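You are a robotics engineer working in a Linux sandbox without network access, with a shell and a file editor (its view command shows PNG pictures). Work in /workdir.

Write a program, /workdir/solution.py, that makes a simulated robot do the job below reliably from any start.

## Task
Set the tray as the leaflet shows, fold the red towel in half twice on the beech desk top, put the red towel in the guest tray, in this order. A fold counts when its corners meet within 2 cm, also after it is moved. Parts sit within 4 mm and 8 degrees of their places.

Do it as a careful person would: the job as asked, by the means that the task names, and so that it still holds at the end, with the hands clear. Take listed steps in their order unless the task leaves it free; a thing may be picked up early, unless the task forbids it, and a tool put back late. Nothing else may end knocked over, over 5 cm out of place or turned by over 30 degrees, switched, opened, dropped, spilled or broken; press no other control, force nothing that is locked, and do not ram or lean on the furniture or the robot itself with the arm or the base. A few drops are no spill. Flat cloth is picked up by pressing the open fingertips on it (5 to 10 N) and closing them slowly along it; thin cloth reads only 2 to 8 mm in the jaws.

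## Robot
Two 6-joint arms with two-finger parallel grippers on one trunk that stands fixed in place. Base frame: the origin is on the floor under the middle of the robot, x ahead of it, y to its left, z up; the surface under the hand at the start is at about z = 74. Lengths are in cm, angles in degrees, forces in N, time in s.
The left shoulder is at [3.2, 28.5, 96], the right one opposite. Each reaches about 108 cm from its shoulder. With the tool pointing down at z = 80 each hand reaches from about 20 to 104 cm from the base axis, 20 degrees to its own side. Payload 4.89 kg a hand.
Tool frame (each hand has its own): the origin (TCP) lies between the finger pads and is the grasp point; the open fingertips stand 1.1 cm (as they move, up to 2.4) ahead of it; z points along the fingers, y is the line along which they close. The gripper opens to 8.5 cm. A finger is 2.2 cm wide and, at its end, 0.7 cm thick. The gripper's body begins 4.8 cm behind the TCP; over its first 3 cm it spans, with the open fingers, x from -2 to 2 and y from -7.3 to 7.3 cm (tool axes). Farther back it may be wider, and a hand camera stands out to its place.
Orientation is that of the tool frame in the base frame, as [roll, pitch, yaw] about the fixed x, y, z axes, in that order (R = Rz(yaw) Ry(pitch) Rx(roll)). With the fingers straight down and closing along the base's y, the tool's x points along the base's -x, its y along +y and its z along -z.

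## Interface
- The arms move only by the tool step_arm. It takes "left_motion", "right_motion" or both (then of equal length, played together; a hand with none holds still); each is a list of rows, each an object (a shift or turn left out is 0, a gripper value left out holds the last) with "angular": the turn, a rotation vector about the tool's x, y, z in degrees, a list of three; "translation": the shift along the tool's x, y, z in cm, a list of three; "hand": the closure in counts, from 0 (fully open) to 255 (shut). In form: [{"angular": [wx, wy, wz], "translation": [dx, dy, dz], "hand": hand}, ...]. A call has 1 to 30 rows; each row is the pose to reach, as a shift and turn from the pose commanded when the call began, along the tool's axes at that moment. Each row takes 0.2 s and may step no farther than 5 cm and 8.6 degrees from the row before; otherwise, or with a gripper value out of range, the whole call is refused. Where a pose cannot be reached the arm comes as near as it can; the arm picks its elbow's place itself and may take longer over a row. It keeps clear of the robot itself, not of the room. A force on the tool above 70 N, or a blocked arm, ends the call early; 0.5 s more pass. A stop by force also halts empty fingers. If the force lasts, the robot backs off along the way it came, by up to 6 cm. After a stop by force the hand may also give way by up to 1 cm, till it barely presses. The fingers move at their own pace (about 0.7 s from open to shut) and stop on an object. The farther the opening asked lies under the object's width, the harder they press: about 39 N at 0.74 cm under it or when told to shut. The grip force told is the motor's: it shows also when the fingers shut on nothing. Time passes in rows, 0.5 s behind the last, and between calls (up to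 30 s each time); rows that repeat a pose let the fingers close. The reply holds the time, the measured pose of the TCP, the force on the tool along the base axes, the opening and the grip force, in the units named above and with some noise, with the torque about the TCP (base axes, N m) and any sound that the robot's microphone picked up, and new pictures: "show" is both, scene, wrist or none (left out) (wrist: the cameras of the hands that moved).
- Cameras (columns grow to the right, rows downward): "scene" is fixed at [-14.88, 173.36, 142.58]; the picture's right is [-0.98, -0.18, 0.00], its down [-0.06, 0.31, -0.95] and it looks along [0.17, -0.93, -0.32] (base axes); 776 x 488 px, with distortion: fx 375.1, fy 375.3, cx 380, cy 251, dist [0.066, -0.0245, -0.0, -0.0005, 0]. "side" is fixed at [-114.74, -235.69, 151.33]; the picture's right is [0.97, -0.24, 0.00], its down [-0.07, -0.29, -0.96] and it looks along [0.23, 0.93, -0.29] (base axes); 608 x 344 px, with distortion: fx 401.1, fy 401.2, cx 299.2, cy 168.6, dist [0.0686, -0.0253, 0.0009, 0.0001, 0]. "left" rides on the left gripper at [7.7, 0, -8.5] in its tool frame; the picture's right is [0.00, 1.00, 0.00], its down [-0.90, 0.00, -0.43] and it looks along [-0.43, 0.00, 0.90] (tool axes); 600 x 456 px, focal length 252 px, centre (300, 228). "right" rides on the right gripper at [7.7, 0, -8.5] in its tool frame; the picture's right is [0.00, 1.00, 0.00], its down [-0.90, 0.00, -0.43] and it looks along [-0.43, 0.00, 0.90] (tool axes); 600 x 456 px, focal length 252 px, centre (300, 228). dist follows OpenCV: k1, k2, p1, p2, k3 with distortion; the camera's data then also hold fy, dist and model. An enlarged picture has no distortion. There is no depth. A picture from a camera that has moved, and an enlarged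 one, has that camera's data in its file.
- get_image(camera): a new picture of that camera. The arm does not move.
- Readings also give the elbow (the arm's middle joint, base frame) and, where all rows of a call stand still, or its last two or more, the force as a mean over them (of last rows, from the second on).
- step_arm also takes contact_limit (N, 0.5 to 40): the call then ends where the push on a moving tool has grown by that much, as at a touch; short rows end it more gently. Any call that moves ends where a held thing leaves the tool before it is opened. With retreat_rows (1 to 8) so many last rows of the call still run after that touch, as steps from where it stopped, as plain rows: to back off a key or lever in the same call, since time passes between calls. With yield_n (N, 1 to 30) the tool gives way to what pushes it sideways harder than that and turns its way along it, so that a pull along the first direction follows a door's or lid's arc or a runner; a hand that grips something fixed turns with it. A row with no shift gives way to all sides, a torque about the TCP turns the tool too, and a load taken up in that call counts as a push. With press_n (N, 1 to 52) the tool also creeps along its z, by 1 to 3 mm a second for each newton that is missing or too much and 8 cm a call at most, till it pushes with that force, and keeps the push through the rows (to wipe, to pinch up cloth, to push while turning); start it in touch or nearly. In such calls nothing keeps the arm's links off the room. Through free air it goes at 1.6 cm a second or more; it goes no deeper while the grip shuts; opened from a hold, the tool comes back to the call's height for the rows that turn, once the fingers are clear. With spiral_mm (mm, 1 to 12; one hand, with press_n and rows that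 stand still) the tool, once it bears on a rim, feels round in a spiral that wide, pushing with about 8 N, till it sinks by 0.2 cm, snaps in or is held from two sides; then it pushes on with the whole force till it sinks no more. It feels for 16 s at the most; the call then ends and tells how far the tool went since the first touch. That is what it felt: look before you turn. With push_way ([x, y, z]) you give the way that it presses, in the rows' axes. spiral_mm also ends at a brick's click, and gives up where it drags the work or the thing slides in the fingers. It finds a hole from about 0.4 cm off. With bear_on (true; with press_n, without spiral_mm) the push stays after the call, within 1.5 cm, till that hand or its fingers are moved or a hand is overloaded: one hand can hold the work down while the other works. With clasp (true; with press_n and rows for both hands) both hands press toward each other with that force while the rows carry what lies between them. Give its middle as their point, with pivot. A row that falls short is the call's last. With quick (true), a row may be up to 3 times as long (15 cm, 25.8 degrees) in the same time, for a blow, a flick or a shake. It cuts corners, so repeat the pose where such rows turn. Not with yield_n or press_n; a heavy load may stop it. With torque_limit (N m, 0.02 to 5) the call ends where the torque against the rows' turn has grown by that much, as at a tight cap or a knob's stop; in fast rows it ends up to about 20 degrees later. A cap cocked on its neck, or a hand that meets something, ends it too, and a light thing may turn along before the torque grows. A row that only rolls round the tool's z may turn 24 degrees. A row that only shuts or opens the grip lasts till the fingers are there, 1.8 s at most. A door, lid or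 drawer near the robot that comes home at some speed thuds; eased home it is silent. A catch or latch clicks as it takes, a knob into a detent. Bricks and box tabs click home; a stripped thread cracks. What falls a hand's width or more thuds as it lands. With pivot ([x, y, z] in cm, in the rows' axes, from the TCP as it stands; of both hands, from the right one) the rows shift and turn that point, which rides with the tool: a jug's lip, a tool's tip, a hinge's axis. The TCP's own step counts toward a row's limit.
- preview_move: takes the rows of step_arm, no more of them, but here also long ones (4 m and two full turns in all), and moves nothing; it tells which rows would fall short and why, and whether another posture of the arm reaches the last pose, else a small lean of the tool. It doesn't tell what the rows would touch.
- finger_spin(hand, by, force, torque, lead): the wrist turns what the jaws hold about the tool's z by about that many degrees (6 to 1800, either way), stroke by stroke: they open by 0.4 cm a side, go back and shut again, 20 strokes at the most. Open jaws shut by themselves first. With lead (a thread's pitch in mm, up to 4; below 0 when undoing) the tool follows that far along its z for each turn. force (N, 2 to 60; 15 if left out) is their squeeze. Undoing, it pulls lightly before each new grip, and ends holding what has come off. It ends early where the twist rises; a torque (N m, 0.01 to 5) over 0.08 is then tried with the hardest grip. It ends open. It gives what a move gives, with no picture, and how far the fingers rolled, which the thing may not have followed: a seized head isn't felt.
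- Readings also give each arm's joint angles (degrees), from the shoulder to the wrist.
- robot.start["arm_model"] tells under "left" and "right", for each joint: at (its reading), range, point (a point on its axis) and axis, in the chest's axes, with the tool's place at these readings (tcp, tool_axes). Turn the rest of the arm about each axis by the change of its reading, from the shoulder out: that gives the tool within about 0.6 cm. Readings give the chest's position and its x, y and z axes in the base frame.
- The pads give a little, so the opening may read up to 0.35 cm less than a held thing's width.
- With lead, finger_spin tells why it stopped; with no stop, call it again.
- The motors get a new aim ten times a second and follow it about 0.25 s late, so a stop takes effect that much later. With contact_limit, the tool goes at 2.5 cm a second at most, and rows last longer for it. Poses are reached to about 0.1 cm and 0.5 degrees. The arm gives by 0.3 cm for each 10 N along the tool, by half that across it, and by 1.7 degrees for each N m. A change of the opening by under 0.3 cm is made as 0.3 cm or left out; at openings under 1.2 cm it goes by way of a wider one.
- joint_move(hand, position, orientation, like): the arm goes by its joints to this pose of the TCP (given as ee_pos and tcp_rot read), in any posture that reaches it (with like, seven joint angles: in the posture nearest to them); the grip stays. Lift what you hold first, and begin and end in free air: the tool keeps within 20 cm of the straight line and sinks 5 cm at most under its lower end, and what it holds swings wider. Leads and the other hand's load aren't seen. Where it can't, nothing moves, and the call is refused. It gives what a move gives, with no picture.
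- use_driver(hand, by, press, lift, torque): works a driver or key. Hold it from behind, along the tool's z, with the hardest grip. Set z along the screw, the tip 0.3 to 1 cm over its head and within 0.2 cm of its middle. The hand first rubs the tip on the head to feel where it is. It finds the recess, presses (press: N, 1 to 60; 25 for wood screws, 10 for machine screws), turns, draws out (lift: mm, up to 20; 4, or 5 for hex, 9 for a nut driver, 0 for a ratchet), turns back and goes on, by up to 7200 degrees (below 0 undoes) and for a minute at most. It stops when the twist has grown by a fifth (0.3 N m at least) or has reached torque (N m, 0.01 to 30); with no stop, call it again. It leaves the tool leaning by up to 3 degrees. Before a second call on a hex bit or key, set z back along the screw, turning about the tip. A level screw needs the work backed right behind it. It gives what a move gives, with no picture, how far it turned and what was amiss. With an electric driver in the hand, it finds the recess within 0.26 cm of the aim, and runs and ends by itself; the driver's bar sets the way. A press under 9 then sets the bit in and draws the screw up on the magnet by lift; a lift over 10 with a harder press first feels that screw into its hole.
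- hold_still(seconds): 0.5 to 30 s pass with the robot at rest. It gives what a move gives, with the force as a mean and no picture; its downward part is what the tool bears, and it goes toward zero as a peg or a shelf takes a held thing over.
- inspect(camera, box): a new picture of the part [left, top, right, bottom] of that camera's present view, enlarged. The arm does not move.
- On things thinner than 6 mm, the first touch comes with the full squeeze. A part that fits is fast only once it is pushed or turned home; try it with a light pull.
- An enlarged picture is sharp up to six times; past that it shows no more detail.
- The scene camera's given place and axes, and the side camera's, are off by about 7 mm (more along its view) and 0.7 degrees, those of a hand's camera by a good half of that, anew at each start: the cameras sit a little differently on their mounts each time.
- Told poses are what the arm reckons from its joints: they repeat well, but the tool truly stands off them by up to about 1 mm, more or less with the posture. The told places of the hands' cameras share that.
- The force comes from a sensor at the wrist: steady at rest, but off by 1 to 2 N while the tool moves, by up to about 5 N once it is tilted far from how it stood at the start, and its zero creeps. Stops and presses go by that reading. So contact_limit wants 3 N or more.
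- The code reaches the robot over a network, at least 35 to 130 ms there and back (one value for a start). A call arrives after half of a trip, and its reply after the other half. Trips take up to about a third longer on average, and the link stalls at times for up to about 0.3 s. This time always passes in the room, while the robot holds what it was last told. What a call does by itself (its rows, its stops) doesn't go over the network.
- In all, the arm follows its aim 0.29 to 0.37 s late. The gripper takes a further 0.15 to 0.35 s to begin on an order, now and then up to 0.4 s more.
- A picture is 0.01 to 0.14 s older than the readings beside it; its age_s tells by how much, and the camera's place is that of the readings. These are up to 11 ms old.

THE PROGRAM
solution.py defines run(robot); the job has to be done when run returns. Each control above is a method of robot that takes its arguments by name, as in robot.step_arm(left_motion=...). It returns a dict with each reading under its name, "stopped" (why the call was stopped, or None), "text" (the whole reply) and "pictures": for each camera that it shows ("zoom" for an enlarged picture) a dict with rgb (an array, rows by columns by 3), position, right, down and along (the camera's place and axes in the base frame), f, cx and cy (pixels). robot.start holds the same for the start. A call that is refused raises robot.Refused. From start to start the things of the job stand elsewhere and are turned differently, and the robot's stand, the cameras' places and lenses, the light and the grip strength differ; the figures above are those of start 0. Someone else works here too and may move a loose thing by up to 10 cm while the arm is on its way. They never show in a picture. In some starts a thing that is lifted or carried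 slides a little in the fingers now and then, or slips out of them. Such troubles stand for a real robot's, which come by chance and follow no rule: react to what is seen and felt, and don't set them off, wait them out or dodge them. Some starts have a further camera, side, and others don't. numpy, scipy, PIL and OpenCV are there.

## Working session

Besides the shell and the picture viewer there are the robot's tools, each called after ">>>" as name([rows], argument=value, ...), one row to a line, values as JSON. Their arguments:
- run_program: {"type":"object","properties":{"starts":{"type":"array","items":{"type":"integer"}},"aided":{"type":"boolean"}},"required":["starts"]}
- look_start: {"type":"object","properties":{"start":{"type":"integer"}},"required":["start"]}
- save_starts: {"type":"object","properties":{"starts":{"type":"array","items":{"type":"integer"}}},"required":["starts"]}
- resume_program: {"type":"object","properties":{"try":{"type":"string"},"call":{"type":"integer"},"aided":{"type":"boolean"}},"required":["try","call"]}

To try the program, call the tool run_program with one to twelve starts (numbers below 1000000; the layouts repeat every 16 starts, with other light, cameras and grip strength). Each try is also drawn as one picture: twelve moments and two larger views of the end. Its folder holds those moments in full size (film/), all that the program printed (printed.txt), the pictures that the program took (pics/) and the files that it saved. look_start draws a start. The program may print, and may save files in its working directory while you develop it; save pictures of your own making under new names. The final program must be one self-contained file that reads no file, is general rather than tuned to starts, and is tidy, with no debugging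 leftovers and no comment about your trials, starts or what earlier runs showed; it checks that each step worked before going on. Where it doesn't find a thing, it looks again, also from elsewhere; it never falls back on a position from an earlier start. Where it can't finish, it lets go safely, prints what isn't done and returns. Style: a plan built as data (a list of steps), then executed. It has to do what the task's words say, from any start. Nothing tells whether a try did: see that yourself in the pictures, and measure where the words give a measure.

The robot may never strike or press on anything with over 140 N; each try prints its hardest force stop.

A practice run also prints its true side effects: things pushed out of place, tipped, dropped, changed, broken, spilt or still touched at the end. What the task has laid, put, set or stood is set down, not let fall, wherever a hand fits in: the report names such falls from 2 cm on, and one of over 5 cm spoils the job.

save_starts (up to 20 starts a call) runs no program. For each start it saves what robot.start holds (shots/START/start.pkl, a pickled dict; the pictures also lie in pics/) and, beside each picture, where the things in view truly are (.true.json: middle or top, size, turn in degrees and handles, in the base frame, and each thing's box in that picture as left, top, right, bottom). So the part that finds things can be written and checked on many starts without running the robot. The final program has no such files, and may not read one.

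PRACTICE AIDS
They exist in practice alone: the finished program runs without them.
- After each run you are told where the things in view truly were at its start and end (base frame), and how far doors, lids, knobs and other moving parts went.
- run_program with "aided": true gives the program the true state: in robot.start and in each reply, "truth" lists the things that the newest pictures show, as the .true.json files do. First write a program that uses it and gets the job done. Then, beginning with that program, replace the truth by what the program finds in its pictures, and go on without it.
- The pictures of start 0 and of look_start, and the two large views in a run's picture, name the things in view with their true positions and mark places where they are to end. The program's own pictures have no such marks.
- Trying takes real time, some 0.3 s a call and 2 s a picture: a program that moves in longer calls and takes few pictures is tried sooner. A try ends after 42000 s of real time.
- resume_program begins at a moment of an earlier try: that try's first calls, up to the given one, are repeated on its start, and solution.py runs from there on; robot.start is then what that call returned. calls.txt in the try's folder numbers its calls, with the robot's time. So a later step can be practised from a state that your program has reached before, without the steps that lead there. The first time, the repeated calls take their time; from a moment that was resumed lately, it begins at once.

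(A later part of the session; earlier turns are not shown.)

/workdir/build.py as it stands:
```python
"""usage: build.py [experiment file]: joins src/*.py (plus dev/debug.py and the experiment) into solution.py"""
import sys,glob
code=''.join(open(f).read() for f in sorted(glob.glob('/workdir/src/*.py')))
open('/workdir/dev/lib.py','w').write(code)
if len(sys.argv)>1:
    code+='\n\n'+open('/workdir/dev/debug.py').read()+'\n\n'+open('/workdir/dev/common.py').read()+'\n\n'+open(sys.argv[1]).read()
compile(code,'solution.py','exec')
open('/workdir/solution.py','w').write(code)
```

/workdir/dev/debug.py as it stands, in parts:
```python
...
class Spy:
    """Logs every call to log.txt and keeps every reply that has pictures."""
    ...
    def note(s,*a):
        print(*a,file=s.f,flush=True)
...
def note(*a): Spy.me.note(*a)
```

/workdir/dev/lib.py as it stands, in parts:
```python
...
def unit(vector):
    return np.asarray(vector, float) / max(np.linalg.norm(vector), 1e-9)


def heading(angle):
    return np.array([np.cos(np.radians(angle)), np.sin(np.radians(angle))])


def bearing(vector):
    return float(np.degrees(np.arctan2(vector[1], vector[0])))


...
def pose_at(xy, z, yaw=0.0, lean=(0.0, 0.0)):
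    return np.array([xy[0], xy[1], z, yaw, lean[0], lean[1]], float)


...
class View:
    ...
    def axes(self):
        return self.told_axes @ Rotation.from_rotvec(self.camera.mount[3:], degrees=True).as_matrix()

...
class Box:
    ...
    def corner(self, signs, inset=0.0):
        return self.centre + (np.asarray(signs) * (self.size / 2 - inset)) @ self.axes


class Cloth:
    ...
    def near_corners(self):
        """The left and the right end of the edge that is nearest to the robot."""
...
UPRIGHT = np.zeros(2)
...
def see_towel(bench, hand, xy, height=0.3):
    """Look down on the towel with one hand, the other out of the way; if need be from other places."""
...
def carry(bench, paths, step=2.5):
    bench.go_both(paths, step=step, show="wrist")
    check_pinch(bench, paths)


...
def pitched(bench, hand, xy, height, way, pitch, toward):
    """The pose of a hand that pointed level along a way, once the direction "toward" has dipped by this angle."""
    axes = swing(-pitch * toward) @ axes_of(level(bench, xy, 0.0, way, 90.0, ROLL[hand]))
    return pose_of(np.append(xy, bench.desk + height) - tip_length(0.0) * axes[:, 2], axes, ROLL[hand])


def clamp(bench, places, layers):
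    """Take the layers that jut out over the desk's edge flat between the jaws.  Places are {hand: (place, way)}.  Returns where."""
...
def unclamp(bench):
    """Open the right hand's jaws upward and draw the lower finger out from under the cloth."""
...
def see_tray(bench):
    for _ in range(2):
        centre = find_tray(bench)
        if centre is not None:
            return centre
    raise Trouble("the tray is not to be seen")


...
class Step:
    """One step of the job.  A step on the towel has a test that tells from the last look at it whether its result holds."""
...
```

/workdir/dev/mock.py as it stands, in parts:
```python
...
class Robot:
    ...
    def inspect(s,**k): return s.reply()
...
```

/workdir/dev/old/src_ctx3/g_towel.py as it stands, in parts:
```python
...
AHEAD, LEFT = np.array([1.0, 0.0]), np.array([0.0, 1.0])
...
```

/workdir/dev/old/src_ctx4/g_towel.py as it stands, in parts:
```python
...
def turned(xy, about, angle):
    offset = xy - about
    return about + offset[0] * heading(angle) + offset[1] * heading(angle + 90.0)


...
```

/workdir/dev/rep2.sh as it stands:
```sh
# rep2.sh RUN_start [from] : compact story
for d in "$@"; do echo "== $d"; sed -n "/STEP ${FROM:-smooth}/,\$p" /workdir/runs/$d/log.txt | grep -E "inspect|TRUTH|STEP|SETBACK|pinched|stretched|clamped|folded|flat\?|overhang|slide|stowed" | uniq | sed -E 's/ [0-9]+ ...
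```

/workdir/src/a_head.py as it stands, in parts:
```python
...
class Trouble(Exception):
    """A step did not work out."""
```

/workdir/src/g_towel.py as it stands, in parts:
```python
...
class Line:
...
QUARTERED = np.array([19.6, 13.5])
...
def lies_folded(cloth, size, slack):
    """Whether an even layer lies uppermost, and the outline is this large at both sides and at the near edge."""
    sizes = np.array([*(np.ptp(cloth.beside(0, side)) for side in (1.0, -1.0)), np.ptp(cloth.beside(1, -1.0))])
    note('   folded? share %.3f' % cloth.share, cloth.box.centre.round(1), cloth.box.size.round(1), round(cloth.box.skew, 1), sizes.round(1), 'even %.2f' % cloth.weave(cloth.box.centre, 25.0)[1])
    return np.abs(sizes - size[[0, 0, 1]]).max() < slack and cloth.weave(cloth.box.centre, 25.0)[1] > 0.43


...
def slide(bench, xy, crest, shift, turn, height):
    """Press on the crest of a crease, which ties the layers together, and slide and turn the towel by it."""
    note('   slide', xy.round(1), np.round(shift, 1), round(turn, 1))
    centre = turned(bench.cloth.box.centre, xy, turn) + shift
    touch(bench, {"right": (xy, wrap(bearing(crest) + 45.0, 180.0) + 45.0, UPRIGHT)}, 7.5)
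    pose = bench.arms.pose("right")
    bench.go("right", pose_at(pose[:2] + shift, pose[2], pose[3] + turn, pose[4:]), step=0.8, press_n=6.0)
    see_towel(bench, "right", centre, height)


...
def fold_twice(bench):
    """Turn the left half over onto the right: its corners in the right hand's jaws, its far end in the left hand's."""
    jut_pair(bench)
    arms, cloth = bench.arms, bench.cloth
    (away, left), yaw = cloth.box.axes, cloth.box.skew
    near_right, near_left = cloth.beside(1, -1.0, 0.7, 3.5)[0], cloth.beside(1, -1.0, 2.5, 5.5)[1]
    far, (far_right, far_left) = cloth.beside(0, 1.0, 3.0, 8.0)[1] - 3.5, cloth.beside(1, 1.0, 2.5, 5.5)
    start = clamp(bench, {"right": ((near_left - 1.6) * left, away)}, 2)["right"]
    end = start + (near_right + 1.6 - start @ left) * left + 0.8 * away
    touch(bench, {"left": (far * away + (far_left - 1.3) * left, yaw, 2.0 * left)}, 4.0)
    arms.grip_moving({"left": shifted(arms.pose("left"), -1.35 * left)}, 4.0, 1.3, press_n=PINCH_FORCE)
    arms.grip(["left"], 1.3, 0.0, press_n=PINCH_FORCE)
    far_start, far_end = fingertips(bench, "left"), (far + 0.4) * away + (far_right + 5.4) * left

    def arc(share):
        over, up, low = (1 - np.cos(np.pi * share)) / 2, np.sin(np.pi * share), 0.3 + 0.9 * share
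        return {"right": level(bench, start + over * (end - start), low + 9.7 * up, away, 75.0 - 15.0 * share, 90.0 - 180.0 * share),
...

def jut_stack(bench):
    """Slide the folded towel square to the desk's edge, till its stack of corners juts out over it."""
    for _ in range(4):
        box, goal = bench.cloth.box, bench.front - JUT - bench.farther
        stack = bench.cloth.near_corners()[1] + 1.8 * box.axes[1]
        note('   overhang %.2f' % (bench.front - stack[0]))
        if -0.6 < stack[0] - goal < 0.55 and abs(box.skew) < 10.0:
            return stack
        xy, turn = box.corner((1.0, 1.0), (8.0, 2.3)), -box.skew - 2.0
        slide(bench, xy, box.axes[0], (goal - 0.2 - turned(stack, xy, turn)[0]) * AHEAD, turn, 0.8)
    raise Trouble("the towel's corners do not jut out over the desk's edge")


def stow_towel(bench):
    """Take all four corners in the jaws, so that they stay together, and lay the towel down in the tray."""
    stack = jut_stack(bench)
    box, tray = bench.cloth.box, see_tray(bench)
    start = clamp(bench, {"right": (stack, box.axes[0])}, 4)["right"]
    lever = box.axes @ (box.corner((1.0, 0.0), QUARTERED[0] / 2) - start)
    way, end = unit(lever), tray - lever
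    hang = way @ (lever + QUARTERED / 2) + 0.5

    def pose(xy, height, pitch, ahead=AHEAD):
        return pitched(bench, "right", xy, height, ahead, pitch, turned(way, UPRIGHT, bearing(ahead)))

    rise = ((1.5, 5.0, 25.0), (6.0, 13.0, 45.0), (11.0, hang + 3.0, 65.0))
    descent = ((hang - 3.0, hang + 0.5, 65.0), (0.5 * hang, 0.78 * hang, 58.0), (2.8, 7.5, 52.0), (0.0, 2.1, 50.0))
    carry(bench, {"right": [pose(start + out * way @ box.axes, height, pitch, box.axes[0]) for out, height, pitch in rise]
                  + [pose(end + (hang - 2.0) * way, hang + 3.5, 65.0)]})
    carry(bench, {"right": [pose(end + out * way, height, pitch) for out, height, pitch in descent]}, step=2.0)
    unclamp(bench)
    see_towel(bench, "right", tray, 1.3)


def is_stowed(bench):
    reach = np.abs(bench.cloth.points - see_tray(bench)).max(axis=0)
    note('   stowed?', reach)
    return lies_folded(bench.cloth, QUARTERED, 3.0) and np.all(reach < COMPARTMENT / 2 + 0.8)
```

View /workdir/view/a.png

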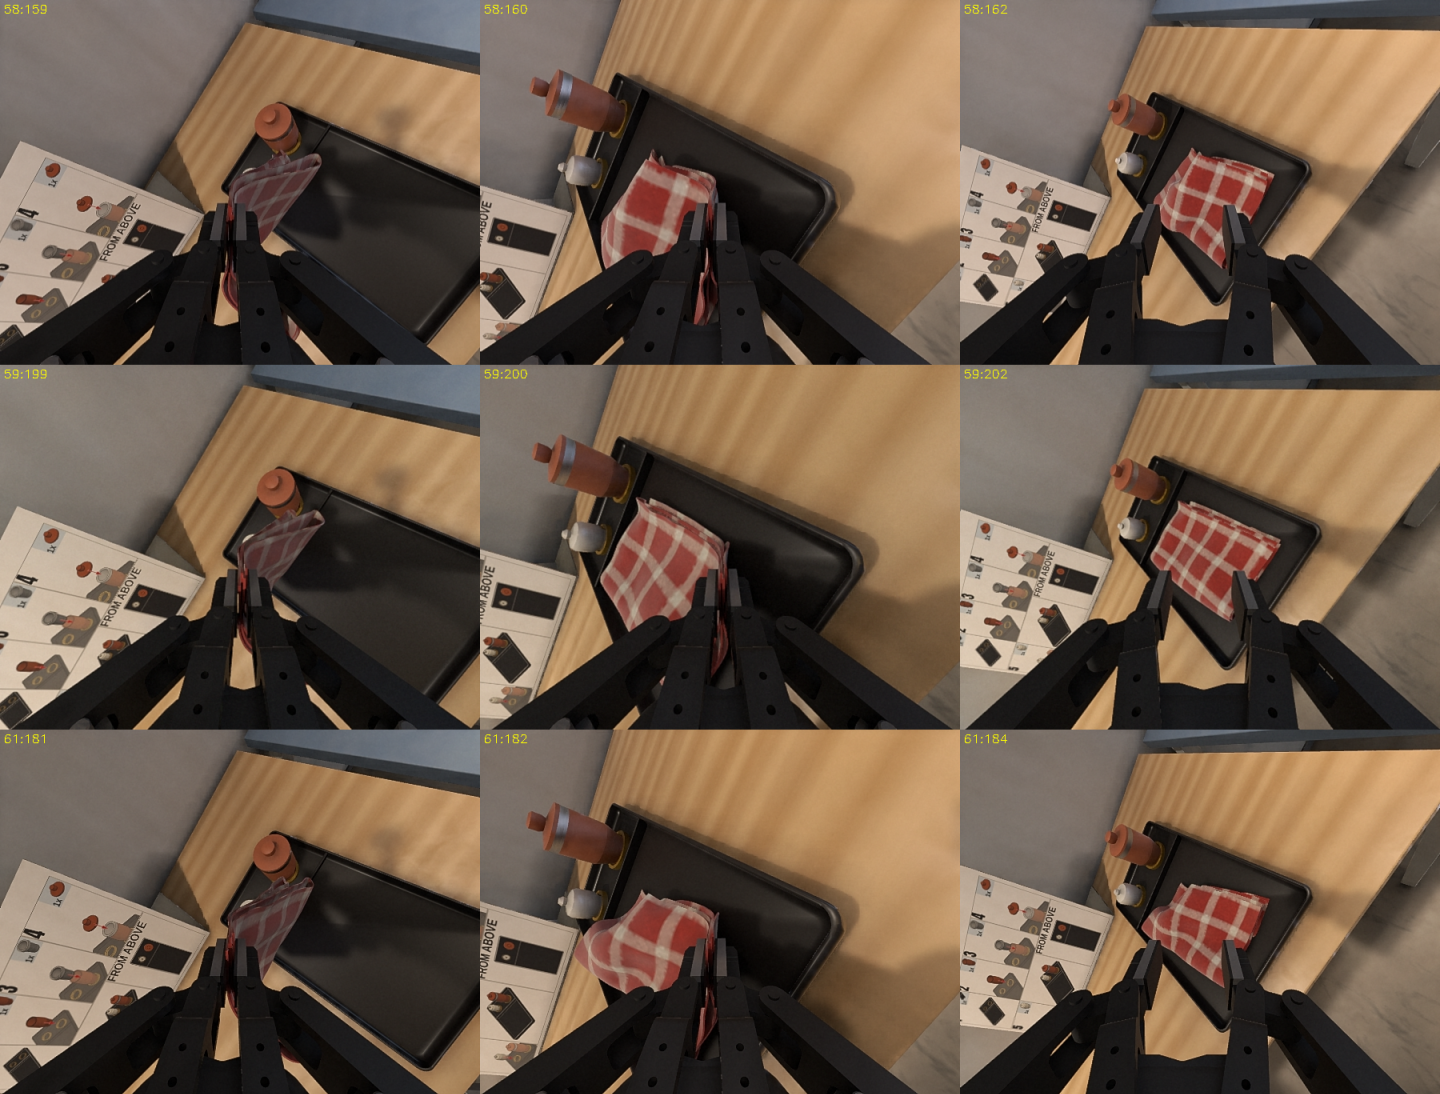

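```bash
cd /workdir && mkdir -p dev/old/src_ctx7 && cp src/* dev/old/src_ctx7/ && python - <<'E'
p='src/g_towel.py'; s=open(p).read()
s=s.replace('''    """Press on the crest of a crease, which ties the layers together, and slide and turn the towel by it."""
''','''    """Press on the crest of a crease, which ties the layers together, and slide and turn the towel by it.

    The cloth gives a little before it follows, so the hand goes that much farther.
    """
''')
s=s.replace('''pose_at(pose[:2] + shift, pose[2], pose[3] + turn, pose[4:]), step=0.8, press_n=6.0)''','''pose_at(pose[:2] + shift + 0.6 * unit(shift), pose[2], pose[3] + turn + 5.0 * np.sign(turn), pose[4:]), step=0.8, press_n=6.0)''')
old=s[s.index('def jut_stack(bench):'):s.index('def stow_towel(bench):')]
new='''def jut_stack(bench):
    """Slide the folded towel square to the desk's edge, till its stack of corners juts out over it."""
    for slides in itertools.count():
        box, goal = bench.cloth.box, bench.front - 2.75 - bench.farther
        stack = bench.cloth.near_corners()[1] + 1.8 * box.axes[1]
        note('   overhang %.2f skew %.1f' % (bench.front - stack[0], box.skew))
        if -0.9 < stack[0] - goal < 0.45 and abs(box.skew) < 10.0:
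            return stack
        if slides == 4:
            raise Trouble("the towel's corners do not jut out over the desk's edge")
        xy, turn = box.corner((1.0, 1.0), (8.0, 2.3)), -box.skew * (abs(box.skew) > 7.0)
        slide(bench, xy, box.axes[0], (goal - turned(stack, xy, turn)[0]) * AHEAD, turn, 0.8)


'''
s=s.replace(old,new)
s=s.replace("(near_right + 1.6 - start @ left) * left + 0.8 * away","(near_right + 1.3 - start @ left) * left + 0.7 * away")
s=s.replace("return lies_folded(bench.cloth, QUARTERED, 3.0) and np.all","return lies_folded(bench.cloth, QUARTERED, 4.5) and np.all")
open(p,'w').write(s)
E
cat dev/mock.py | head -120
```

```text
"""kinematic mock: flat synthetic pictures, checks rows and reach"""
import sys,os,pickle,numpy as np,cv2
from scipy.spatial.transform import Rotation as R
FRONT=float(sys.argv[1]); TY=float(sys.argv[2])
os.makedirs('/tmp/m_start%s'%sys.argv[3],exist_ok=True); os.chdir('/tmp/m_start%s'%sys.argv[3]); open('log.txt','w')
sys.path.insert(0,'/workdir'); import solution as S
sys.path.insert(0,'/workdir/dev'); from ik import Arm
IK={h:Arm(h) for h in S.HANDS}; POSES=[]
K=8; xs=np.arange(30,130,1/K); ys=np.arange(-90,90,1/K); X,Y=np.meshgrid(xs,ys,indexing='ij')
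def draw(polys):
    im=np.zeros(X.shape+(3,),np.uint8); im[:]=(190,140,85); im[X<FRONT]=(90,88,85); im[(abs(X-FRONT-22.3)<18.5)&(abs(Y-TY)<10.5)]=(45,45,45)
    for P,ang in polys:
        m=np.zeros(X.shape,np.uint8); cv2.fillPoly(m,[np.int32([((p[1]+90)*K,(p[0]-30)*K) for p in P])],1)
        c,s=np.cos(np.radians(ang)),np.sin(np.radians(ang)); w=((X*c+Y*s)%4.4<1)|((Y*c-X*s)%4.4<1)
        im[(m>0)&~w]=(150,40,32); im[(m>0)&w]=(175,125,105)
    return im
def box(c,a,b,t=0):
    u,v=S.heading(t),S.heading(t+90); return [(tuple(np.array(c)+i*a/2*u+j*b/2*v)) for i,j in((1,1),(1,-1),(-1,-1),(-1,1))],t
F=FRONT; Yc=max(TY+36.5,6); OV=float(sys.argv[4]) if len(sys.argv)>4 else 3.1
u,v=S.heading(12),S.heading(102); c1=np.array([F-OV,Yc+11])+9.75*u-13.75*v
IM={k:draw(s) for k,s in dict(start=[([(F+32,36),(F+14,42),(F+8,18),(F+18,14)],20)],
 trail=[([(F+17,Yc+27),(F+8,Yc+2),(F+16,Yc-16),(F+26,Yc+4)],30)],
 diag=[([(F+8,Yc+23.7),(F+8,Yc-23.7),(F+30.3,Yc-8)],-35),([(F+8,Yc+23.7),(F+8,Yc-23.7),(F+30.3,Yc+8)],35)],
 flat=[box((F+17,Yc),27.5,39.3)], half=[box(c1,19.5,27.5,12)], half2=[box(c1+(OV-3.1)*S.AHEAD,19.5,27.5,12)], quart=[box(c1-7*v,19.6,13.5,12)], jut=[box((F+6.7,c1[1]-6),19.6,13.5,-2)], tray=[box((F+16.7,TY),19.6,13.5)]).items()}
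def after(name,stage,before=False):
    f=getattr(S,name)
    def g(*a,**k):
        st=stage() if callable(stage) else stage
        if before: rob.next=st
        r=f(*a,**k)
        if not before: rob.stage=st
        return r
    setattr(S,name,g)
after('trail','trail'); after('lay_diagonal','diag'); after('lay_flat','flat'); after('fold_once','half',1); after('slide',lambda:'half2' if rob.stage=='half' else 'jut',1)
after('unclamp',lambda:'quart' if rob.stage[:4]=='half' else 'tray')
_see=S.see_towel
def see(*a,**k):
    if rob.next: rob.stage,rob.next=rob.next,None
    return _see(*a,**k)
S.see_towel=see
class Robot:
    Refused=ValueError
    def __init__(s):
        s.start=pickle.load(open('/workdir/shots/0/start.pkl','rb')); s.t=0; s.stage='start'; s.next=None; s.F={}
        s.p={h:np.array(s.start[h+'_ee_pos'],float) for h in S.HANDS}; s.R={h:R.from_euler('xyz',s.start[h+'_tcp_rot'],degrees=True).as_matrix() for h in S.HANDS}; s.o=dict.fromkeys(S.HANDS,8.5); s.worst={}
    def pic(s,h):
        A=s.R[h]; eye=s.p[h]+A@[7.7,0,-8.5]; ax=[A@np.array(v) for v in([0,1,0],[-.903,0,-.43],[-.43,0,.903])]
        u,v=np.meshgrid((np.arange(600)-299.5)/252,(np.arange(456)-227.5)/252); d=u[...,None]*ax[0]+v[...,None]*ax[1]+ax[2]
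        P=eye+d*((74-eye[2])/np.minimum(d[...,2:],-.01))
        return dict(rgb=cv2.remap(IM[s.stage],np.float32((P[...,1]+90)*K),np.float32((P[...,0]-30)*K),1,borderMode=cv2.BORDER_REPLICATE),position=eye,right=ax[0],down=ax[1],along=ax[2],f=252,cx=300,cy=228)
    def reply(s,hs=()):
        r=dict(t=round(s.t,1),stopped=None,text='',pictures={h:s.pic(h) for h in hs})
        for h in S.HANDS: r.update({h+'_ee_pos':s.p[h].round(2).tolist(),h+'_tcp_rot':R.from_matrix(s.R[h]).as_euler('xyz',degrees=True).round(1).tolist(),h+'_force':[0,0,s.F.get(h,0)],h+'_opening':max(s.o[h],.4),h+'_grasp_force':0})
        return r
    def inspect(s,**k): return s.reply()
    def get_image(s,camera): return s.reply([camera])
    def step_arm(s,show=None,**k):
        hs=[h for h in S.HANDS if h+'_motion' in k]; adv=False
        for h in hs:
            rows=k[h+'_motion'][:2 if 'contact_limit' in k else 99]; assert 1<=len(rows)<=30; p0,R0=s.p[h],s.R[h]; was=s.o[h]; worst=(99,)
            for r in rows:
                p=p0+R0@r['translation']; A=R0@R.from_rotvec(r['angular'],degrees=True).as_matrix()
                assert np.linalg.norm(p-s.p[h])<5 and np.degrees(R.from_matrix(s.R[h].T@A).magnitude())<8.6,(p-s.p[h])
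                s.p[h],s.R[h]=p,A
                a=IK[h]; a.solve(p,A); worst=min(worst,(round(a.margin.min() if a.err<0.3 else -99,1),int(a.margin.argmin()),p.round(1).tolist()))
                if 'hand' in r: s.o[h]=8.5*(1-r['hand']/255)
                lean=S.unit(A[:2,2])*np.degrees(np.arccos(min(1,-A[2,2]))); yaw=S.bearing((S.swing(lean).T@A@S.TOOL_DOWN)[:,0])
                sp=s.arms.spare_reach(h,S.pose_at(p,p[2],yaw,lean))
                if sp<0.4 or abs(yaw)>140: print('  !!',h,p.round(1),round(yaw),lean.round(),round(sp,1),'stage',s.stage)
            if worst[0]<5: print('  joint',h,worst,S.Spy.me.n+1,s.stage)
            s.F[h]=k.get('press_n',0)
            if 'press_n' in k: s.p[h][2]=74+S.tip_length(s.o[h])
            adv|=was<.5 and s.o[h]>2
        d=np.linalg.norm(s.p['left']-s.p['right']); POSES.append((S.Spy.me.n+1,{h:(s.p[h].copy(),s.R[h].copy(),s.o[h]) for h in S.HANDS}))
        if d<15: print('  close',round(d,1),s.p['left'].round(),s.p['right'].round(),s.stage)
        s.t+=.2*len(rows)+.7
        return dict(s.reply(hs if show else ()),stopped='touch' if 'contact_limit' in k else None)
rob=Robot(); spy=S.Spy(rob); b=S.Bench(spy); rob.arms=b.arms; b.overview(); b.front=FRONT
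b.places={x:np.array([FRONT+34.8,TY+(-4.5 if x not in(S.POT,S.SMALL_RING) else 4.9),74.5]) for x in S.PARTS+S.RINGS}
for st in S.PLAN[5:]:
    S.note('STEP',st.name); getattr(S,st.action.__name__)(b); print(st.name,st.holds(b),round(rob.t))
S.free_hands(b)

pickle.dump(POSES,open('/workdir/dev/poses_%s.pkl'%sys.argv[3],'wb'))
```

```bash
cd /workdir && cat > dev/e_lay.py <<'E'
SETBACKS=4
_run=run
def scene_zoom(bench,xyz,half=22.0):
    try:
        p=Spy.me.start['pictures']['scene']; A=np.array([p['right'],p['down'],p['along']]); l=A@(np.array(xyz)-p['position'])
        c=np.array([p['cx'],p['cy']])+p['f']*l[:2]/l[2]; h=np.array([1.4,1.0])*half*p['f']/l[2]
        bench.robot.inspect(camera='scene',box=[int(x) for x in (*(c-h),*(c+h))])
    except Exception as e: note('zoom',repr(e))
VARIANTS=[(65.,0.,3.0,2.5,1),(97.,0.,1.0,0.5,0),(90.,0.,1.5,1.5,1),(75.,25.,2.5,1.5,1)]
def stow_towel(bench):
    stack = jut_stack(bench)
    box, tray = bench.cloth.box, see_tray(bench)
    start = clamp(bench, {"right": (stack, box.axes[0])}, 4)["right"]
    lever = box.axes @ (box.corner((1.0, 0.0), QUARTERED[0] / 2) - start)
    way, end = unit(lever), tray - lever
    hang = way @ (lever + QUARTERED / 2) + 0.5
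    def pose(xy, height, pitch, ahead=AHEAD):
        return pitched(bench, "right", xy, height, ahead, pitch, turned(way, UPRIGHT, bearing(ahead)))
    rise = ((1.5, 5.0, 25.0), (6.0, 13.0, 45.0), (11.0, hang + 3.0, 65.0))
    path=[pose(start + out * way @ box.axes, height, pitch, box.axes[0]) for out, height, pitch in rise]
    first=int(abs(Spy.me.start['left_ee_pos'][0]*100+Spy.me.start['right_ee_pos'][1]*100))%4
    for k in range(4):
        v=(first+k)%4; P,Y,back,drag,steep=VARIANTS[v]
        note('   VARIANT',v)
        carry(bench, {"right": path+[pose(end + (hang - back) * way+drag*AHEAD, hang + 3.5, P,heading(Y))]})
        scene_zoom(bench,(*tray,bench.desk+11))
        if steep: descent=((hang-back,hang+0.5,P,Y,1),(hang-back-6.5,hang-5.0,0.7*P+15,Y,1),(6.0,10.5,0.3*P+35,0.4*Y,1),(1.2,4.8,50.,0.,1),(0.0,1.6,50.,0.,0))
        else: descent=((hang-back,hang+0.5,P,Y,1),(0.5*hang,0.78*hang,0.7*P+15,Y,1),(2.8,7.5,52.,0.,1),(0.0,1.6,50.,0.,0))
        carry(bench, {"right": [pose(end + out * way+d*drag*AHEAD, height, pitch,heading(y)) for out, height, pitch,y,d in descent]}, step=2.0)
        scene_zoom(bench,(*tray,bench.desk+3),14.0)
        path=[pose(end+out*way,height,pitch) for out,height,pitch in ((3.0,7.0,50.),(8.0,15.0,55.),(13.0,hang+3.0,65.))]
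    unclamp(bench)
    see_towel(bench, "right", tray, 1.3)
PLAN=[Step(s.name,stow_towel,s.holds) if s.holds is is_stowed else s for s in PLAN]
_spread=spread_towel
class Enough(Exception): pass
def spread_once(bench):
    if bench.folded and not REDO: raise Enough()
    _spread(bench)
REDO=False
PLAN=[Step(s.name,spread_once,s.holds) if s.action is _spread else s for s in PLAN]
def run(robot):
    try: _run(Spy(robot))
    except Enough: print('stopped instead of spreading again')
E
python build.py dev/e_lay.py && sed -i 's/getattr(S,st.action.__name__)(b)/getattr(S,st.action.__name__.replace("spread_once","spread_towel"))(b)/' dev/mock.py && (python dev/mock.py 57.3 -40 1 2>&1 | tail -30; python dev/mock.py 62.3 -30.5 2 2>&1 | tail -30)
```

```text
spread the towel out True 76
smooth its corners True 113
fold it in half True 140
fold it in half again True 183
  !! right [ 81.3 -32.5 100.1] 145 [39. -7.] 26.9 stage jut
  !! right [ 81.7 -32.4 100.2] 146 [38. -6.] 26.5 stage jut
  !! right [ 81.7 -32.4  98.2] 146 [38. -6.] 27.1 stage jut
  !! right [ 81.1 -32.8  96.6] 146 [39. -6.] 28.3 stage jut
  !! right [ 79.9 -33.7  95.3] 146 [40. -4.] 30.2 stage jut
  !! right [ 78.7 -34.6  94.1] 145 [40. -3.] 32.1 stage jut
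  !! right [ 77.5 -35.5  92.8] 144 [41. -2.] 34.0 stage jut
  !! right [ 76.3 -36.4  91.6] 144 [42. -1.] 35.8 stage jut
lay it in the tray True 249
spread the towel out True 76
smooth its corners True 113
fold it in half True 140
fold it in half again True 183
  !! right [ 86.3 -23.5 100.1] 145 [39. -7.] 20.0 stage jut
  !! right [ 86.7 -23.4 100.1] 147 [39. -6.] 19.7 stage jut
  !! right [ 86.7 -23.4  98.2] 147 [39. -6.] 20.2 stage jut
  !! right [ 86.1 -23.8  96.6] 146 [39. -6.] 21.4 stage jut
  !! right [ 84.9 -24.7  95.3] 146 [40. -4.] 23.4 stage jut
  !! right [ 83.7 -25.6  94.1] 145 [41. -3.] 25.4 stage jut
  !! right [ 82.5 -26.5  92.8] 145 [41. -2.] 27.3 stage jut
  !! right [ 81.3 -27.4  91.6] 144 [42. -1.] 29.2 stage jut
lay it in the tray True 249
```

>>> run_program(starts=[64,65,66,67,70,79], aided=true)

```text
start 64: the program ran to its end; ended at 419 s after 168 calls; force stops 0; side effects: none; picture: runs/052_start64/film.png
truly, at the start (base frame, cm): clay cup middle [91.3, -10.9, 77.6], turned -79.0 degrees; tea strainer middle [79.3, -21.7, 76.4], turned -9.0 degrees; clay lid middle [60.8, -13.8, 75.5], turned -113.0 degrees; sugar pot middle [68.9, -14.8, 76.8], turned -89.0 degrees; red towel middle [72.8, 24.9, 75.5], its own corners [[66.2, 23.9, 74.1], [69.5, 15.1, 74.1], [86.0, 35.8, 74.1], [71.0, 42.4, 74.1]], 42% lying open; beech desk top top [87.8, -6.0, 74.0], turned -90.0 degrees; guest tray top [74.0, -40.5, 74.5], turned -90.0 degrees; guest tray middle [79.6, -40.5, 75.0], turned -90.0 degrees
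truly, at the end (base frame, cm): clay cup middle [92.2, -44.9, 78.1], turned -76.0 degrees; tea strainer middle [92.1, -45.0, 80.1], turned 31.0 degrees; clay lid middle [92.2, -45.0, 83.4], turned -113.0 degrees; sugar pot middle [92.1, -35.4, 77.3], turned -83.0 degrees; red towel middle [67.4, -2.1, 74.8], its own corners [[61.0, -10.1, 75.5], [59.6, -9.2, 74.1], [59.9, -9.6, 74.2], [60.4, -10.0, 74.1]], 23% lying open; beech desk top top [87.8, -6.0, 74.0], turned -90.0 degrees; guest tray top [74.0, -40.5, 74.5], turned -90.0 degrees
once more: the right hand was stopped: stopped in row 8 (right hand): the held thing left the tool; the commanded pose is now the measured one
once more: the tea strainer is not where it was
setback in 'fold it in half again': the towel does not lie as it should
stopped instead of spreading again

start 65: the program ran to its end; ended at 658 s after 249 calls; force stops 0; side effects: none; picture: runs/052_start65/film.png
truly, at the start (base frame, cm): clay cup middle [71.5, -27.1, 77.6], turned 155.0 degrees; tea strainer middle [82.7, -26.6, 76.4], turned -173.0 degrees; clay lid middle [64.7, -17.9, 75.5], turned 22.0 degrees; sugar pot middle [87.7, -17.8, 76.8], turned -62.0 degrees; red towel middle [80.9, 11.9, 75.8], its own corners [[72.4, 11.2, 75.2], [78.4, 2.6, 74.1], [93.9, 21.8, 74.1], [77.5, 28.7, 74.1]], 42% lying open; beech desk top top [87.8, -11.0, 74.0], turned -90.0 degrees; guest tray top [74.0, -45.5, 74.5], turned -90.0 degrees; guest tray middle [79.6, -45.5, 75.0], turned -90.0 degrees
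truly, at the end (base frame, cm): clay cup middle [92.1, -50.0, 78.1], turned 148.0 degrees; tea strainer middle [92.0, -49.9, 80.1], turned -173.0 degrees; clay lid middle [92.1, -49.9, 83.4], turned 22.0 degrees; sugar pot middle [92.0, -40.4, 77.3], turned -56.0 degrees; red towel middle [73.3, -45.2, 75.4], its own corners [[64.8, -52.2, 74.6], [65.0, -52.1, 74.8], [65.4, -52.1, 75.5], [64.4, -50.8, 74.6]], 23% lying open; beech desk top top [87.8, -11.0, 74.0], turned -90.0 degrees; guest tray top [74.0, -45.5, 74.5], turned -90.0 degrees; guest tray middle [79.6, -45.5, 75.0], turned -90.0 degrees

start 66: the program ran to its end; ended at 497 s after 186 calls; force stops 0; side effects: none; picture: runs/052_start66/film.png
truly, at the start (base frame, cm): clay cup middle [92.0, -15.7, 77.6], turned 84.0 degrees; tea strainer middle [73.7, -0.6, 76.4], turned 70.0 degrees; clay lid middle [74.0, -18.0, 75.5], turned 50.0 degrees; sugar pot middle [88.1, -7.7, 76.8], turned 123.0 degrees; red towel middle [75.7, 28.5, 75.7], its own corners [[67.7, 24.5, 74.1], [75.7, 18.7, 74.1], [79.2, 41.4, 74.1], [66.3, 33.5, 74.1]], 32% lying open; beech desk top top [87.8, -1.0, 74.0], turned -90.0 degrees; guest tray top [74.0, -35.5, 74.5], turned -90.0 degrees; guest tray middle [79.6, -35.5, 75.0], turned -90.0 degrees
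truly, at the end (base frame, cm): clay cup middle [92.2, -40.0, 78.1], turned 95.0 degrees; tea strainer middle [92.2, -39.9, 80.1], turned 70.0 degrees; clay lid middle [92.3, -39.9, 83.4], turned 50.0 degrees; sugar pot middle [92.1, -30.5, 77.3], turned 125.0 degrees; red towel middle [69.0, -1.3, 74.7], its own corners [[62.0, -10.1, 74.1], [60.1, -3.4, 75.8], [61.2, -10.1, 74.1], [60.8, -9.7, 74.1]], 25% lying open; beech desk top top [87.8, -1.0, 74.0], turned -90.0 degrees; guest tray top [74.0, -35.5, 74.5], turned -90.0 degrees
setback in 'fold it in half again': the towel does not lie as it should
stopped instead of spreading again

start 67: the program ran to its end; ended at 889 s after 375 calls; force stops 0; side effects: none; picture: runs/052_start67/film.png
truly, at the start (base frame, cm): clay cup middle [82.2, -17.9, 77.6], turned -1.0 degrees; tea strainer middle [72.3, -5.4, 76.4], turned -6.0 degrees; clay lid middle [65.8, -24.4, 75.5], turned 88.0 degrees; sugar pot middle [87.5, -24.9, 76.8], turned 178.0 degrees; red towel middle [78.2, 27.7, 75.8], its own corners [[70.7, 29.1, 74.1], [73.6, 19.3, 74.1], [90.2, 36.5, 74.1], [80.0, 42.7, 74.2]], 33% lying open; beech desk top top [87.8, -6.0, 74.0], turned -90.0 degrees; guest tray top [74.0, -40.5, 74.5], turned -90.0 degrees; guest tray middle [79.6, -40.5, 75.0], turned -90.0 degrees
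truly, at the end (base frame, cm): clay cup middle [92.2, -45.0, 78.1], turned -5.0 degrees; tea strainer middle [92.2, -45.0, 80.1], turned -6.0 degrees; clay lid middle [92.2, -45.0, 83.4], turned 88.0 degrees; sugar pot middle [92.0, -35.5, 77.3], turned -177.0 degrees; red towel middle [74.7, 6.4, 74.1], its own corners [[88.0, -13.4, 74.3], [63.5, -10.7, 75.4], [61.4, 26.6, 74.5], [89.1, 25.5, 74.1]], 99% lying open; beech desk top top [87.8, -6.0, 74.0], turned -90.0 degrees; guest tray top [74.0, -40.5, 74.5], turned -90.0 degrees; guest tray middle [79.6, -40.5, 75.0], turned -90.0 degrees
setback in 'smooth its corners': the towel does not lie as it should
setback in 'smooth its corners': the towel does not lie as it should
setback in 'smooth its corners': the towel does not lie as it should
setback in 'smooth its corners': the towel does not lie as it should
setback in 'smooth its corners': the towel does not lie as it should
not done: smooth its corners; fold it in half; fold it in half again; lay it in the tray

start 70: the program ran to its end; ended at 376 s after 150 calls; force stops 0; side effects: none; picture: runs/052_start70/film.png
truly, at the start (base frame, cm): clay cup middle [89.5, -15.3, 77.6], turned 175.0 degrees; tea strainer middle [89.2, -4.9, 76.4], turned 32.0 degrees; clay lid middle [69.2, -18.0, 75.5], turned -125.0 degrees; sugar pot middle [79.1, -23.5, 76.8], turned -153.0 degrees; red towel middle [81.5, 23.8, 75.7], its own corners [[74.1, 16.3, 74.1], [84.9, 15.6, 74.1], [86.3, 40.2, 74.1], [69.9, 29.2, 74.1]], 37% lying open; beech desk top top [92.8, -6.0, 74.0], turned -90.0 degrees; guest tray top [79.0, -40.5, 74.5], turned -90.0 degrees; guest tray middle [84.6, -40.5, 75.0], turned -90.0 degrees
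truly, at the end (base frame, cm): clay cup middle [97.0, -45.1, 78.1], turned -155.0 degrees; tea strainer middle [97.0, -45.2, 80.1], turned 32.0 degrees; clay lid middle [97.1, -45.3, 83.4], turned -125.0 degrees; sugar pot middle [97.0, -35.5, 77.3], turned -148.0 degrees; red towel middle [73.0, 2.2, 74.5], its own corners [[66.6, 11.7, 74.1], [67.0, -8.3, 74.1], [67.0, -8.9, 74.2], [67.0, -8.9, 75.0]], 29% lying open; beech desk top top [92.8, -6.0, 74.0], turned -90.0 degrees; guest tray top [79.0, -40.5, 74.5], turned -90.0 degrees
setback in 'fold it in half again': the towel does not lie as it should
stopped instead of spreading again

start 79: the program ran to its end; ended at 370 s after 143 calls; force stops 0; side effects: none; picture: runs/052_start79/film.png
truly, at the start (base frame, cm): clay cup middle [91.0, -3.0, 77.6], turned -171.0 degrees; tea strainer middle [77.9, -11.0, 76.4], turned -62.0 degrees; clay lid middle [81.6, 0.2, 75.5], turned 166.0 degrees; sugar pot middle [86.2, -14.9, 76.8], turned 110.0 degrees; red towel middle [87.2, 31.9, 75.6], its own corners [[81.0, 31.4, 74.8], [84.6, 22.3, 74.1], [100.3, 44.0, 74.1], [87.1, 48.8, 74.1]], 37% lying open; guest tray top [79.0, -30.5, 74.5], turned -90.0 degrees; guest tray middle [84.6, -30.5, 75.0], turned -90.0 degrees
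truly, at the end (base frame, cm): clay cup middle [97.1, -35.0, 78.1], turned -171.0 degrees; tea strainer middle [97.0, -35.0, 80.1], turned -62.0 degrees; clay lid middle [97.0, -34.9, 83.4], turned 165.0 degrees; sugar pot middle [97.0, -25.5, 77.3], turned 115.0 degrees; red towel middle [73.2, -1.0, 74.5], its own corners [[68.6, -9.7, 74.6], [65.1, -10.0, 74.2], [65.2, -10.8, 74.9], [68.5, -9.9, 74.5]], 29% lying open; beech desk top top [92.8, 4.0, 74.0], turned -90.0 degrees; guest tray top [79.0, -30.5, 74.5], turned -90.0 degrees
setback in 'fold it in half again': the towel does not lie as it should
stopped instead of spreading again
```

```bash
cd /workdir && W=1100 sh dev/rep2.sh 052_start64 052_start65 052_start66 052_start67 052_start70 052_start79 2>&1; ls runs/052_start64 | head -8
```

```text
== 052_start64
STEP smooth its corners|clamped [0.15, 0.21]|str 39.5|#130|27.1 27.0 / 39.1 39.1 d 47.5 47.6 all 47.63|flat? 1.00 [27.3 39.1] short [0.2 0.5 0.2 0.4]
STEP fold it in half|pinched [0.24, 0.24]|str 24.7|#142|27.7 27.2 / 1.2 0.7 d 28.0 26.8 all 28.03|folded? 0.504 [66.3 5.6] [19.7 27.4] 11.7 [19.8 19.2 28.2] even 0.60
STEP fold it in half again|overhang 3.47|clamped [0.24]|#162|2.2 0.6 / 1.5 0.5 d 1.8 1.1 all 2.17|folded? 0.218 [67.7 -1.7] [19.1 12.2] 5.8 [19.1 19.2 14.3] even 0.35|SETBACK the towel does not lie as it should|#168|2.2 0.6 / 1.5 0.5 d 1.8 1.1 all 2.17|folded? 0.220 [67.8 -1.7] [19.2 12.1] 5.8 [19.3 19.2 14.4] even 0.35|flat? 0.22 [19.2 12.1] short [13.7 12.5 12.8 13.3]
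STEP spread the towel out|

== 052_start65
STEP smooth its corners|clamped [0.16, 0.28]|str 38.0|#184|26.8 27.0 / 39.4 37.7 d 47.6 46.4 all 47.60|flat? 0.98 [27.4 38.3] short [0.7 0.6 0.8 0.1]
STEP fold it in half|pinched [0.23, 0.23]|str 25.1|#196|26.9 27.6 / 1.4 2.5 d 29.0 25.5 all 28.95|folded? 0.506 [66.6 5.7] [19.5 27.8] 12.1 [19.7 19.2 28.5] even 0.64
STEP fold it in half again|overhang 3.08|clamped [0.23]|#218|0.4 2.6 / 1.4 1.1 d 1.4 1.5 all 2.63|folded? 0.239 [68. -1.5] [19.3 13.4] 16.8 [19.7 18.9 14.1] even 0.44
STEP lay it in the tray|overhang -2.86 skew 16.8|slide [68.3 3.1] [-2.5 -0.] -16.8|#224|0.4 2.3 / 1.5 0.7 d 1.0 1.6 all 2.29|overhang 2.60 skew -0.8|clamped [0.44]|#231|#233|#235|#237|#239|#241|#243|#245|#249|0.3 1.9 / 1.5 0.8 d 1.1 1.4 all 1.87|stowed? [10.25 8.]|folded? 0.234 [73.2 -44.9] [18. 13.9] 1.0 [19.5 17. 14.] even 0.53|

== 052_start66
STEP smooth its corners|clamped [0.19, 0.19]|str 39.1|#147|27.5 26.6 / 39.7 38.5 d 47.6 47.5 all 47.64|flat? 0.99 [27.2 38.9] short [-0.1 0.6 0.4 0.6]
STEP fold it in half|pinched [0.23, 0.23]|str 24.3|#159|27.7 27.1 / 1.4 2.1 d 27.8 27.0 all 27.79|folded? 0.501 [66.8 5.3] [19.5 27.4] 12.0 [19.6 19.2 27.7] even 0.63
STEP fold it in half again|overhang 3.18|clamped [0.27]|#180|7.2 0.6 / 1.3 7.0 d 0.8 6.6 all 7.17|folded? 0.240 [69.3 -1.5] [19.4 13.2] 14.2 [19.8 19.6 13.2] even 0.33|SETBACK the towel does not lie as it should|#186|7.2 0.6 / 1.3 7.0 d 0.8 6.6 all 7.17|folded? 0.243 [69.4 -1.4] [19.5 13.3] 14.1 [20. 19.7 13.3] even 0.32|flat? 0.24 [19.5 13.3] short [12.6 12.6 12.2 12.1]
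STEP spread the towel out|

== 052_start67
STEP smooth its corners|clamped [0.21, 0.21]|str 39.5|#104|24.8 27.6 / 38.6 37.4 d 48.0 44.2 all 47.99|flat? 0.98 [27.2 38.6] short [0.5 0.2 2.1 0.3]|clamped [0.21, 0.25]|str 38.7|#121|24.8 27.6 / 39.5 35.6 d 48.3 43.0 all 48.27|flat? 0.98 [26.8 38.8] short [-0.2 1. 0.3 2.4]|clamped [0.21, 0.21]|str 38.4|#138|24.7 27.5 / 38.8 37.3 d 48.1 44.0 all 48.09|flat? 0.99 [27.3 39.] short [0.5 -0.1 2.1 0.2]|SETBACK the towel does not lie as it should|#144|24.7 27.5 / 38.8 37.3 d 48.1 44.0 all 48.09
STEP smooth its corners|clamped [0.15, 0.21]|str 38.3|#162|24.7 27.2 / 39.6 35.9 d 48.3 43.0 all 48.32|flat? 0.98 [27.1 38.8] short [-0.5 0.9 0.4 2.5]|clamped [0.21, 0.15]|str 38.8|#179|24.9 27.5 / 38.9 37.3 d 48.2 44.2 all 48.18|flat? 0.99 [27.2 39.] short [0.5 0.1 2.1 0.2]|clamped [0.21, 0.21]|str 38.3|#196|24.8 26.9 / 39.5 36.0 d 48.1 43.2 all 48.09|flat? 0.99 [27.2 39.] short [0. 0.9 0.5 2.3]|SETBACK the towel does not lie as it should|#202|24.8 26.9 / 39.5 36.0 d 48.1 43.2 all 48.09
STEP smooth its corners|clamped [0.15, 0.21]|str 38.2|#220|24.5 27.6 / 38.9 37.2 d 47.8 44.2 all 47.85|flat? 0.99 [27.2 39.1] short [0.5 0. 2. 0.3]|clamped [0.15, 0.25]|str 38.7|#238|24.5 27.8 / 39.4 36.2 d 48.3 43.4 all 48.27|flat? 1.00 [27.2 39.4] short [-0.5 0.4 0.3 2.3]|clamped [0.21, 0.21]|str 38.6|#255|24.7 27.8 / 39.0 37.2 d 48.3 44.0 all 48.34|flat? 0.99 [27.1 39.1] short [0.6 0. 2.4 -0.1]|SETBACK the towel does not lie as it should|#261|24.7 27.8 / 39.0 37.2 d 48.3 44.0 all 48.34
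STEP smooth its corners|clamped [0.15, 0.29]|str 38.0|#279|24.8 27.5 / 39.5 36.0 d 48.5 43.1 all 48.49|flat? 0.99 [27.1 39.1] short [-0.5 0.9 0.3 2.3]|clamped [0.21, 0.15]|str 38.5|#297|24.7 27.7 / 38.8 37.3 d 48.2 44.0 all 48.24|flat? 0.99 [27.2 39.1] short [0.7 0. 2.2 0.3]|clamped [0.21, 0.21]|str 38.3|#314|24.8 27.5 / 39.5 36.2 d 48.4 43.3 all 48.43|flat? 0.99 [27.1 39.1] short [-0.4 0.6 0.2 2.2]|SETBACK the towel does not lie as it should|#320|24.8 27.5 / 39.5 36.2 d 48.4 43.3 all 48.43
STEP smooth its corners|clamped [0.21, 0.15]|str 38.2|#337|24.9 27.6 / 38.7 37.5 d 48.1 44.3 all 48.07|flat? 0.99 [27.2 39.] short [0.5 0. 2.1 0.4]|clamped [0.15, 0.25]|str 38.2|#354|24.6 27.1 / 39.5 36.0 d 48.1 43.1 all 48.12|flat? 0.99 [27.1 38.9] short [-0.4 0.7 0.5 2.4]|clamped [0.21, 0.15]|str 38.4|#371|24.7 27.7 / 38.9 37.4 d 48.0 44.4 all 48.04|flat? 0.99 [27.2 39.] short [0.6 0. 2.2 0.3]|SETBACK the towel does not lie as it should|

== 052_start70
STEP smooth its corners|clamped [0.16, 0.16]|str 38.9|#105|27.6 27.6 / 39.5 39.5 d 48.3 48.1 all 48.31|flat? 1.00 [27.2 39.] short [0.4 0.2 0.2 0.3]
STEP fold it in half|pinched [0.24, 0.24]|str 24.5|#118|27.8 27.5 / 1.2 0.7 d 28.5 26.8 all 28.47|folded? 0.497 [71.1 5.8] [19.5 27.4] 11.7 [19.6 19.4 27.9] even 0.62
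STEP fold it in half again|overhang 1.99|slide [78.7 7.3] [-0.5 2.2] 3.6|#123|27.5 27.1 / 1.1 0.7 d 28.1 26.5 all 28.12|overhang 3.43|clamped [0.32]|#144|20.0 0.8 / 20.6 0.6 d 20.6 1.1 all 20.62|folded? 0.273 [72.8 1.9] [19.2 14.9] 21.3 [19.4 19.1 15.] even 0.20|SETBACK the towel does not lie as it should|#150|20.0 0.8 / 20.6 0.6 d 20.6 1.1 all 20.62|folded? 0.276 [72.9 1.9] [19.3 15.] 20.7 [19.5 19.2 15.1] even 0.20|flat? 0.28 [19.3 15.] short [12.6 12.8 11.7 11.9]
STEP spread the towel out|

== 052_start79
STEP smooth its corners|clamped [0.22, 0.14]|str 38.3|#105|27.5 27.5 / 39.3 39.8 d 48.2 48.1 all 48.24|flat? 1.00 [27.1 39.3] short [0.5 0.2 0.2 -0.]
STEP fold it in half|pinched [0.25, 0.25]|str 24.1|#117|27.8 27.7 / 1.1 1.1 d 28.7 26.8 all 28.67|folded? 0.510 [71.5 5.6] [19.7 27.7] 12.5 [19.7 19.5 28.5] even 0.62
STEP fold it in half again|overhang 3.29|clamped [0.25]|#137|3.5 3.4 / 0.2 1.1 d 3.6 3.4 all 3.59|folded? 0.268 [73.2 -1.1] [20.5 14.4] 24.3 [19.8 21.6 13.9] even 0.53|SETBACK the towel does not lie as it should|#143|3.5 3.4 / 0.2 1.1 d 3.6 3.4 all 3.59|folded? 0.270 [73.2 -1.1] [20.7 14.6] 24.4 [19.9 21.7 14.] even 0.53|flat? 0.27 [20.7 14.6] short [12.1 12. 12. 12.4]
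STEP spread the towel out|

calls.txt
film
film.png
log.txt
pics
printed.txt
reply_001.pkl
reply_006.pkl
```

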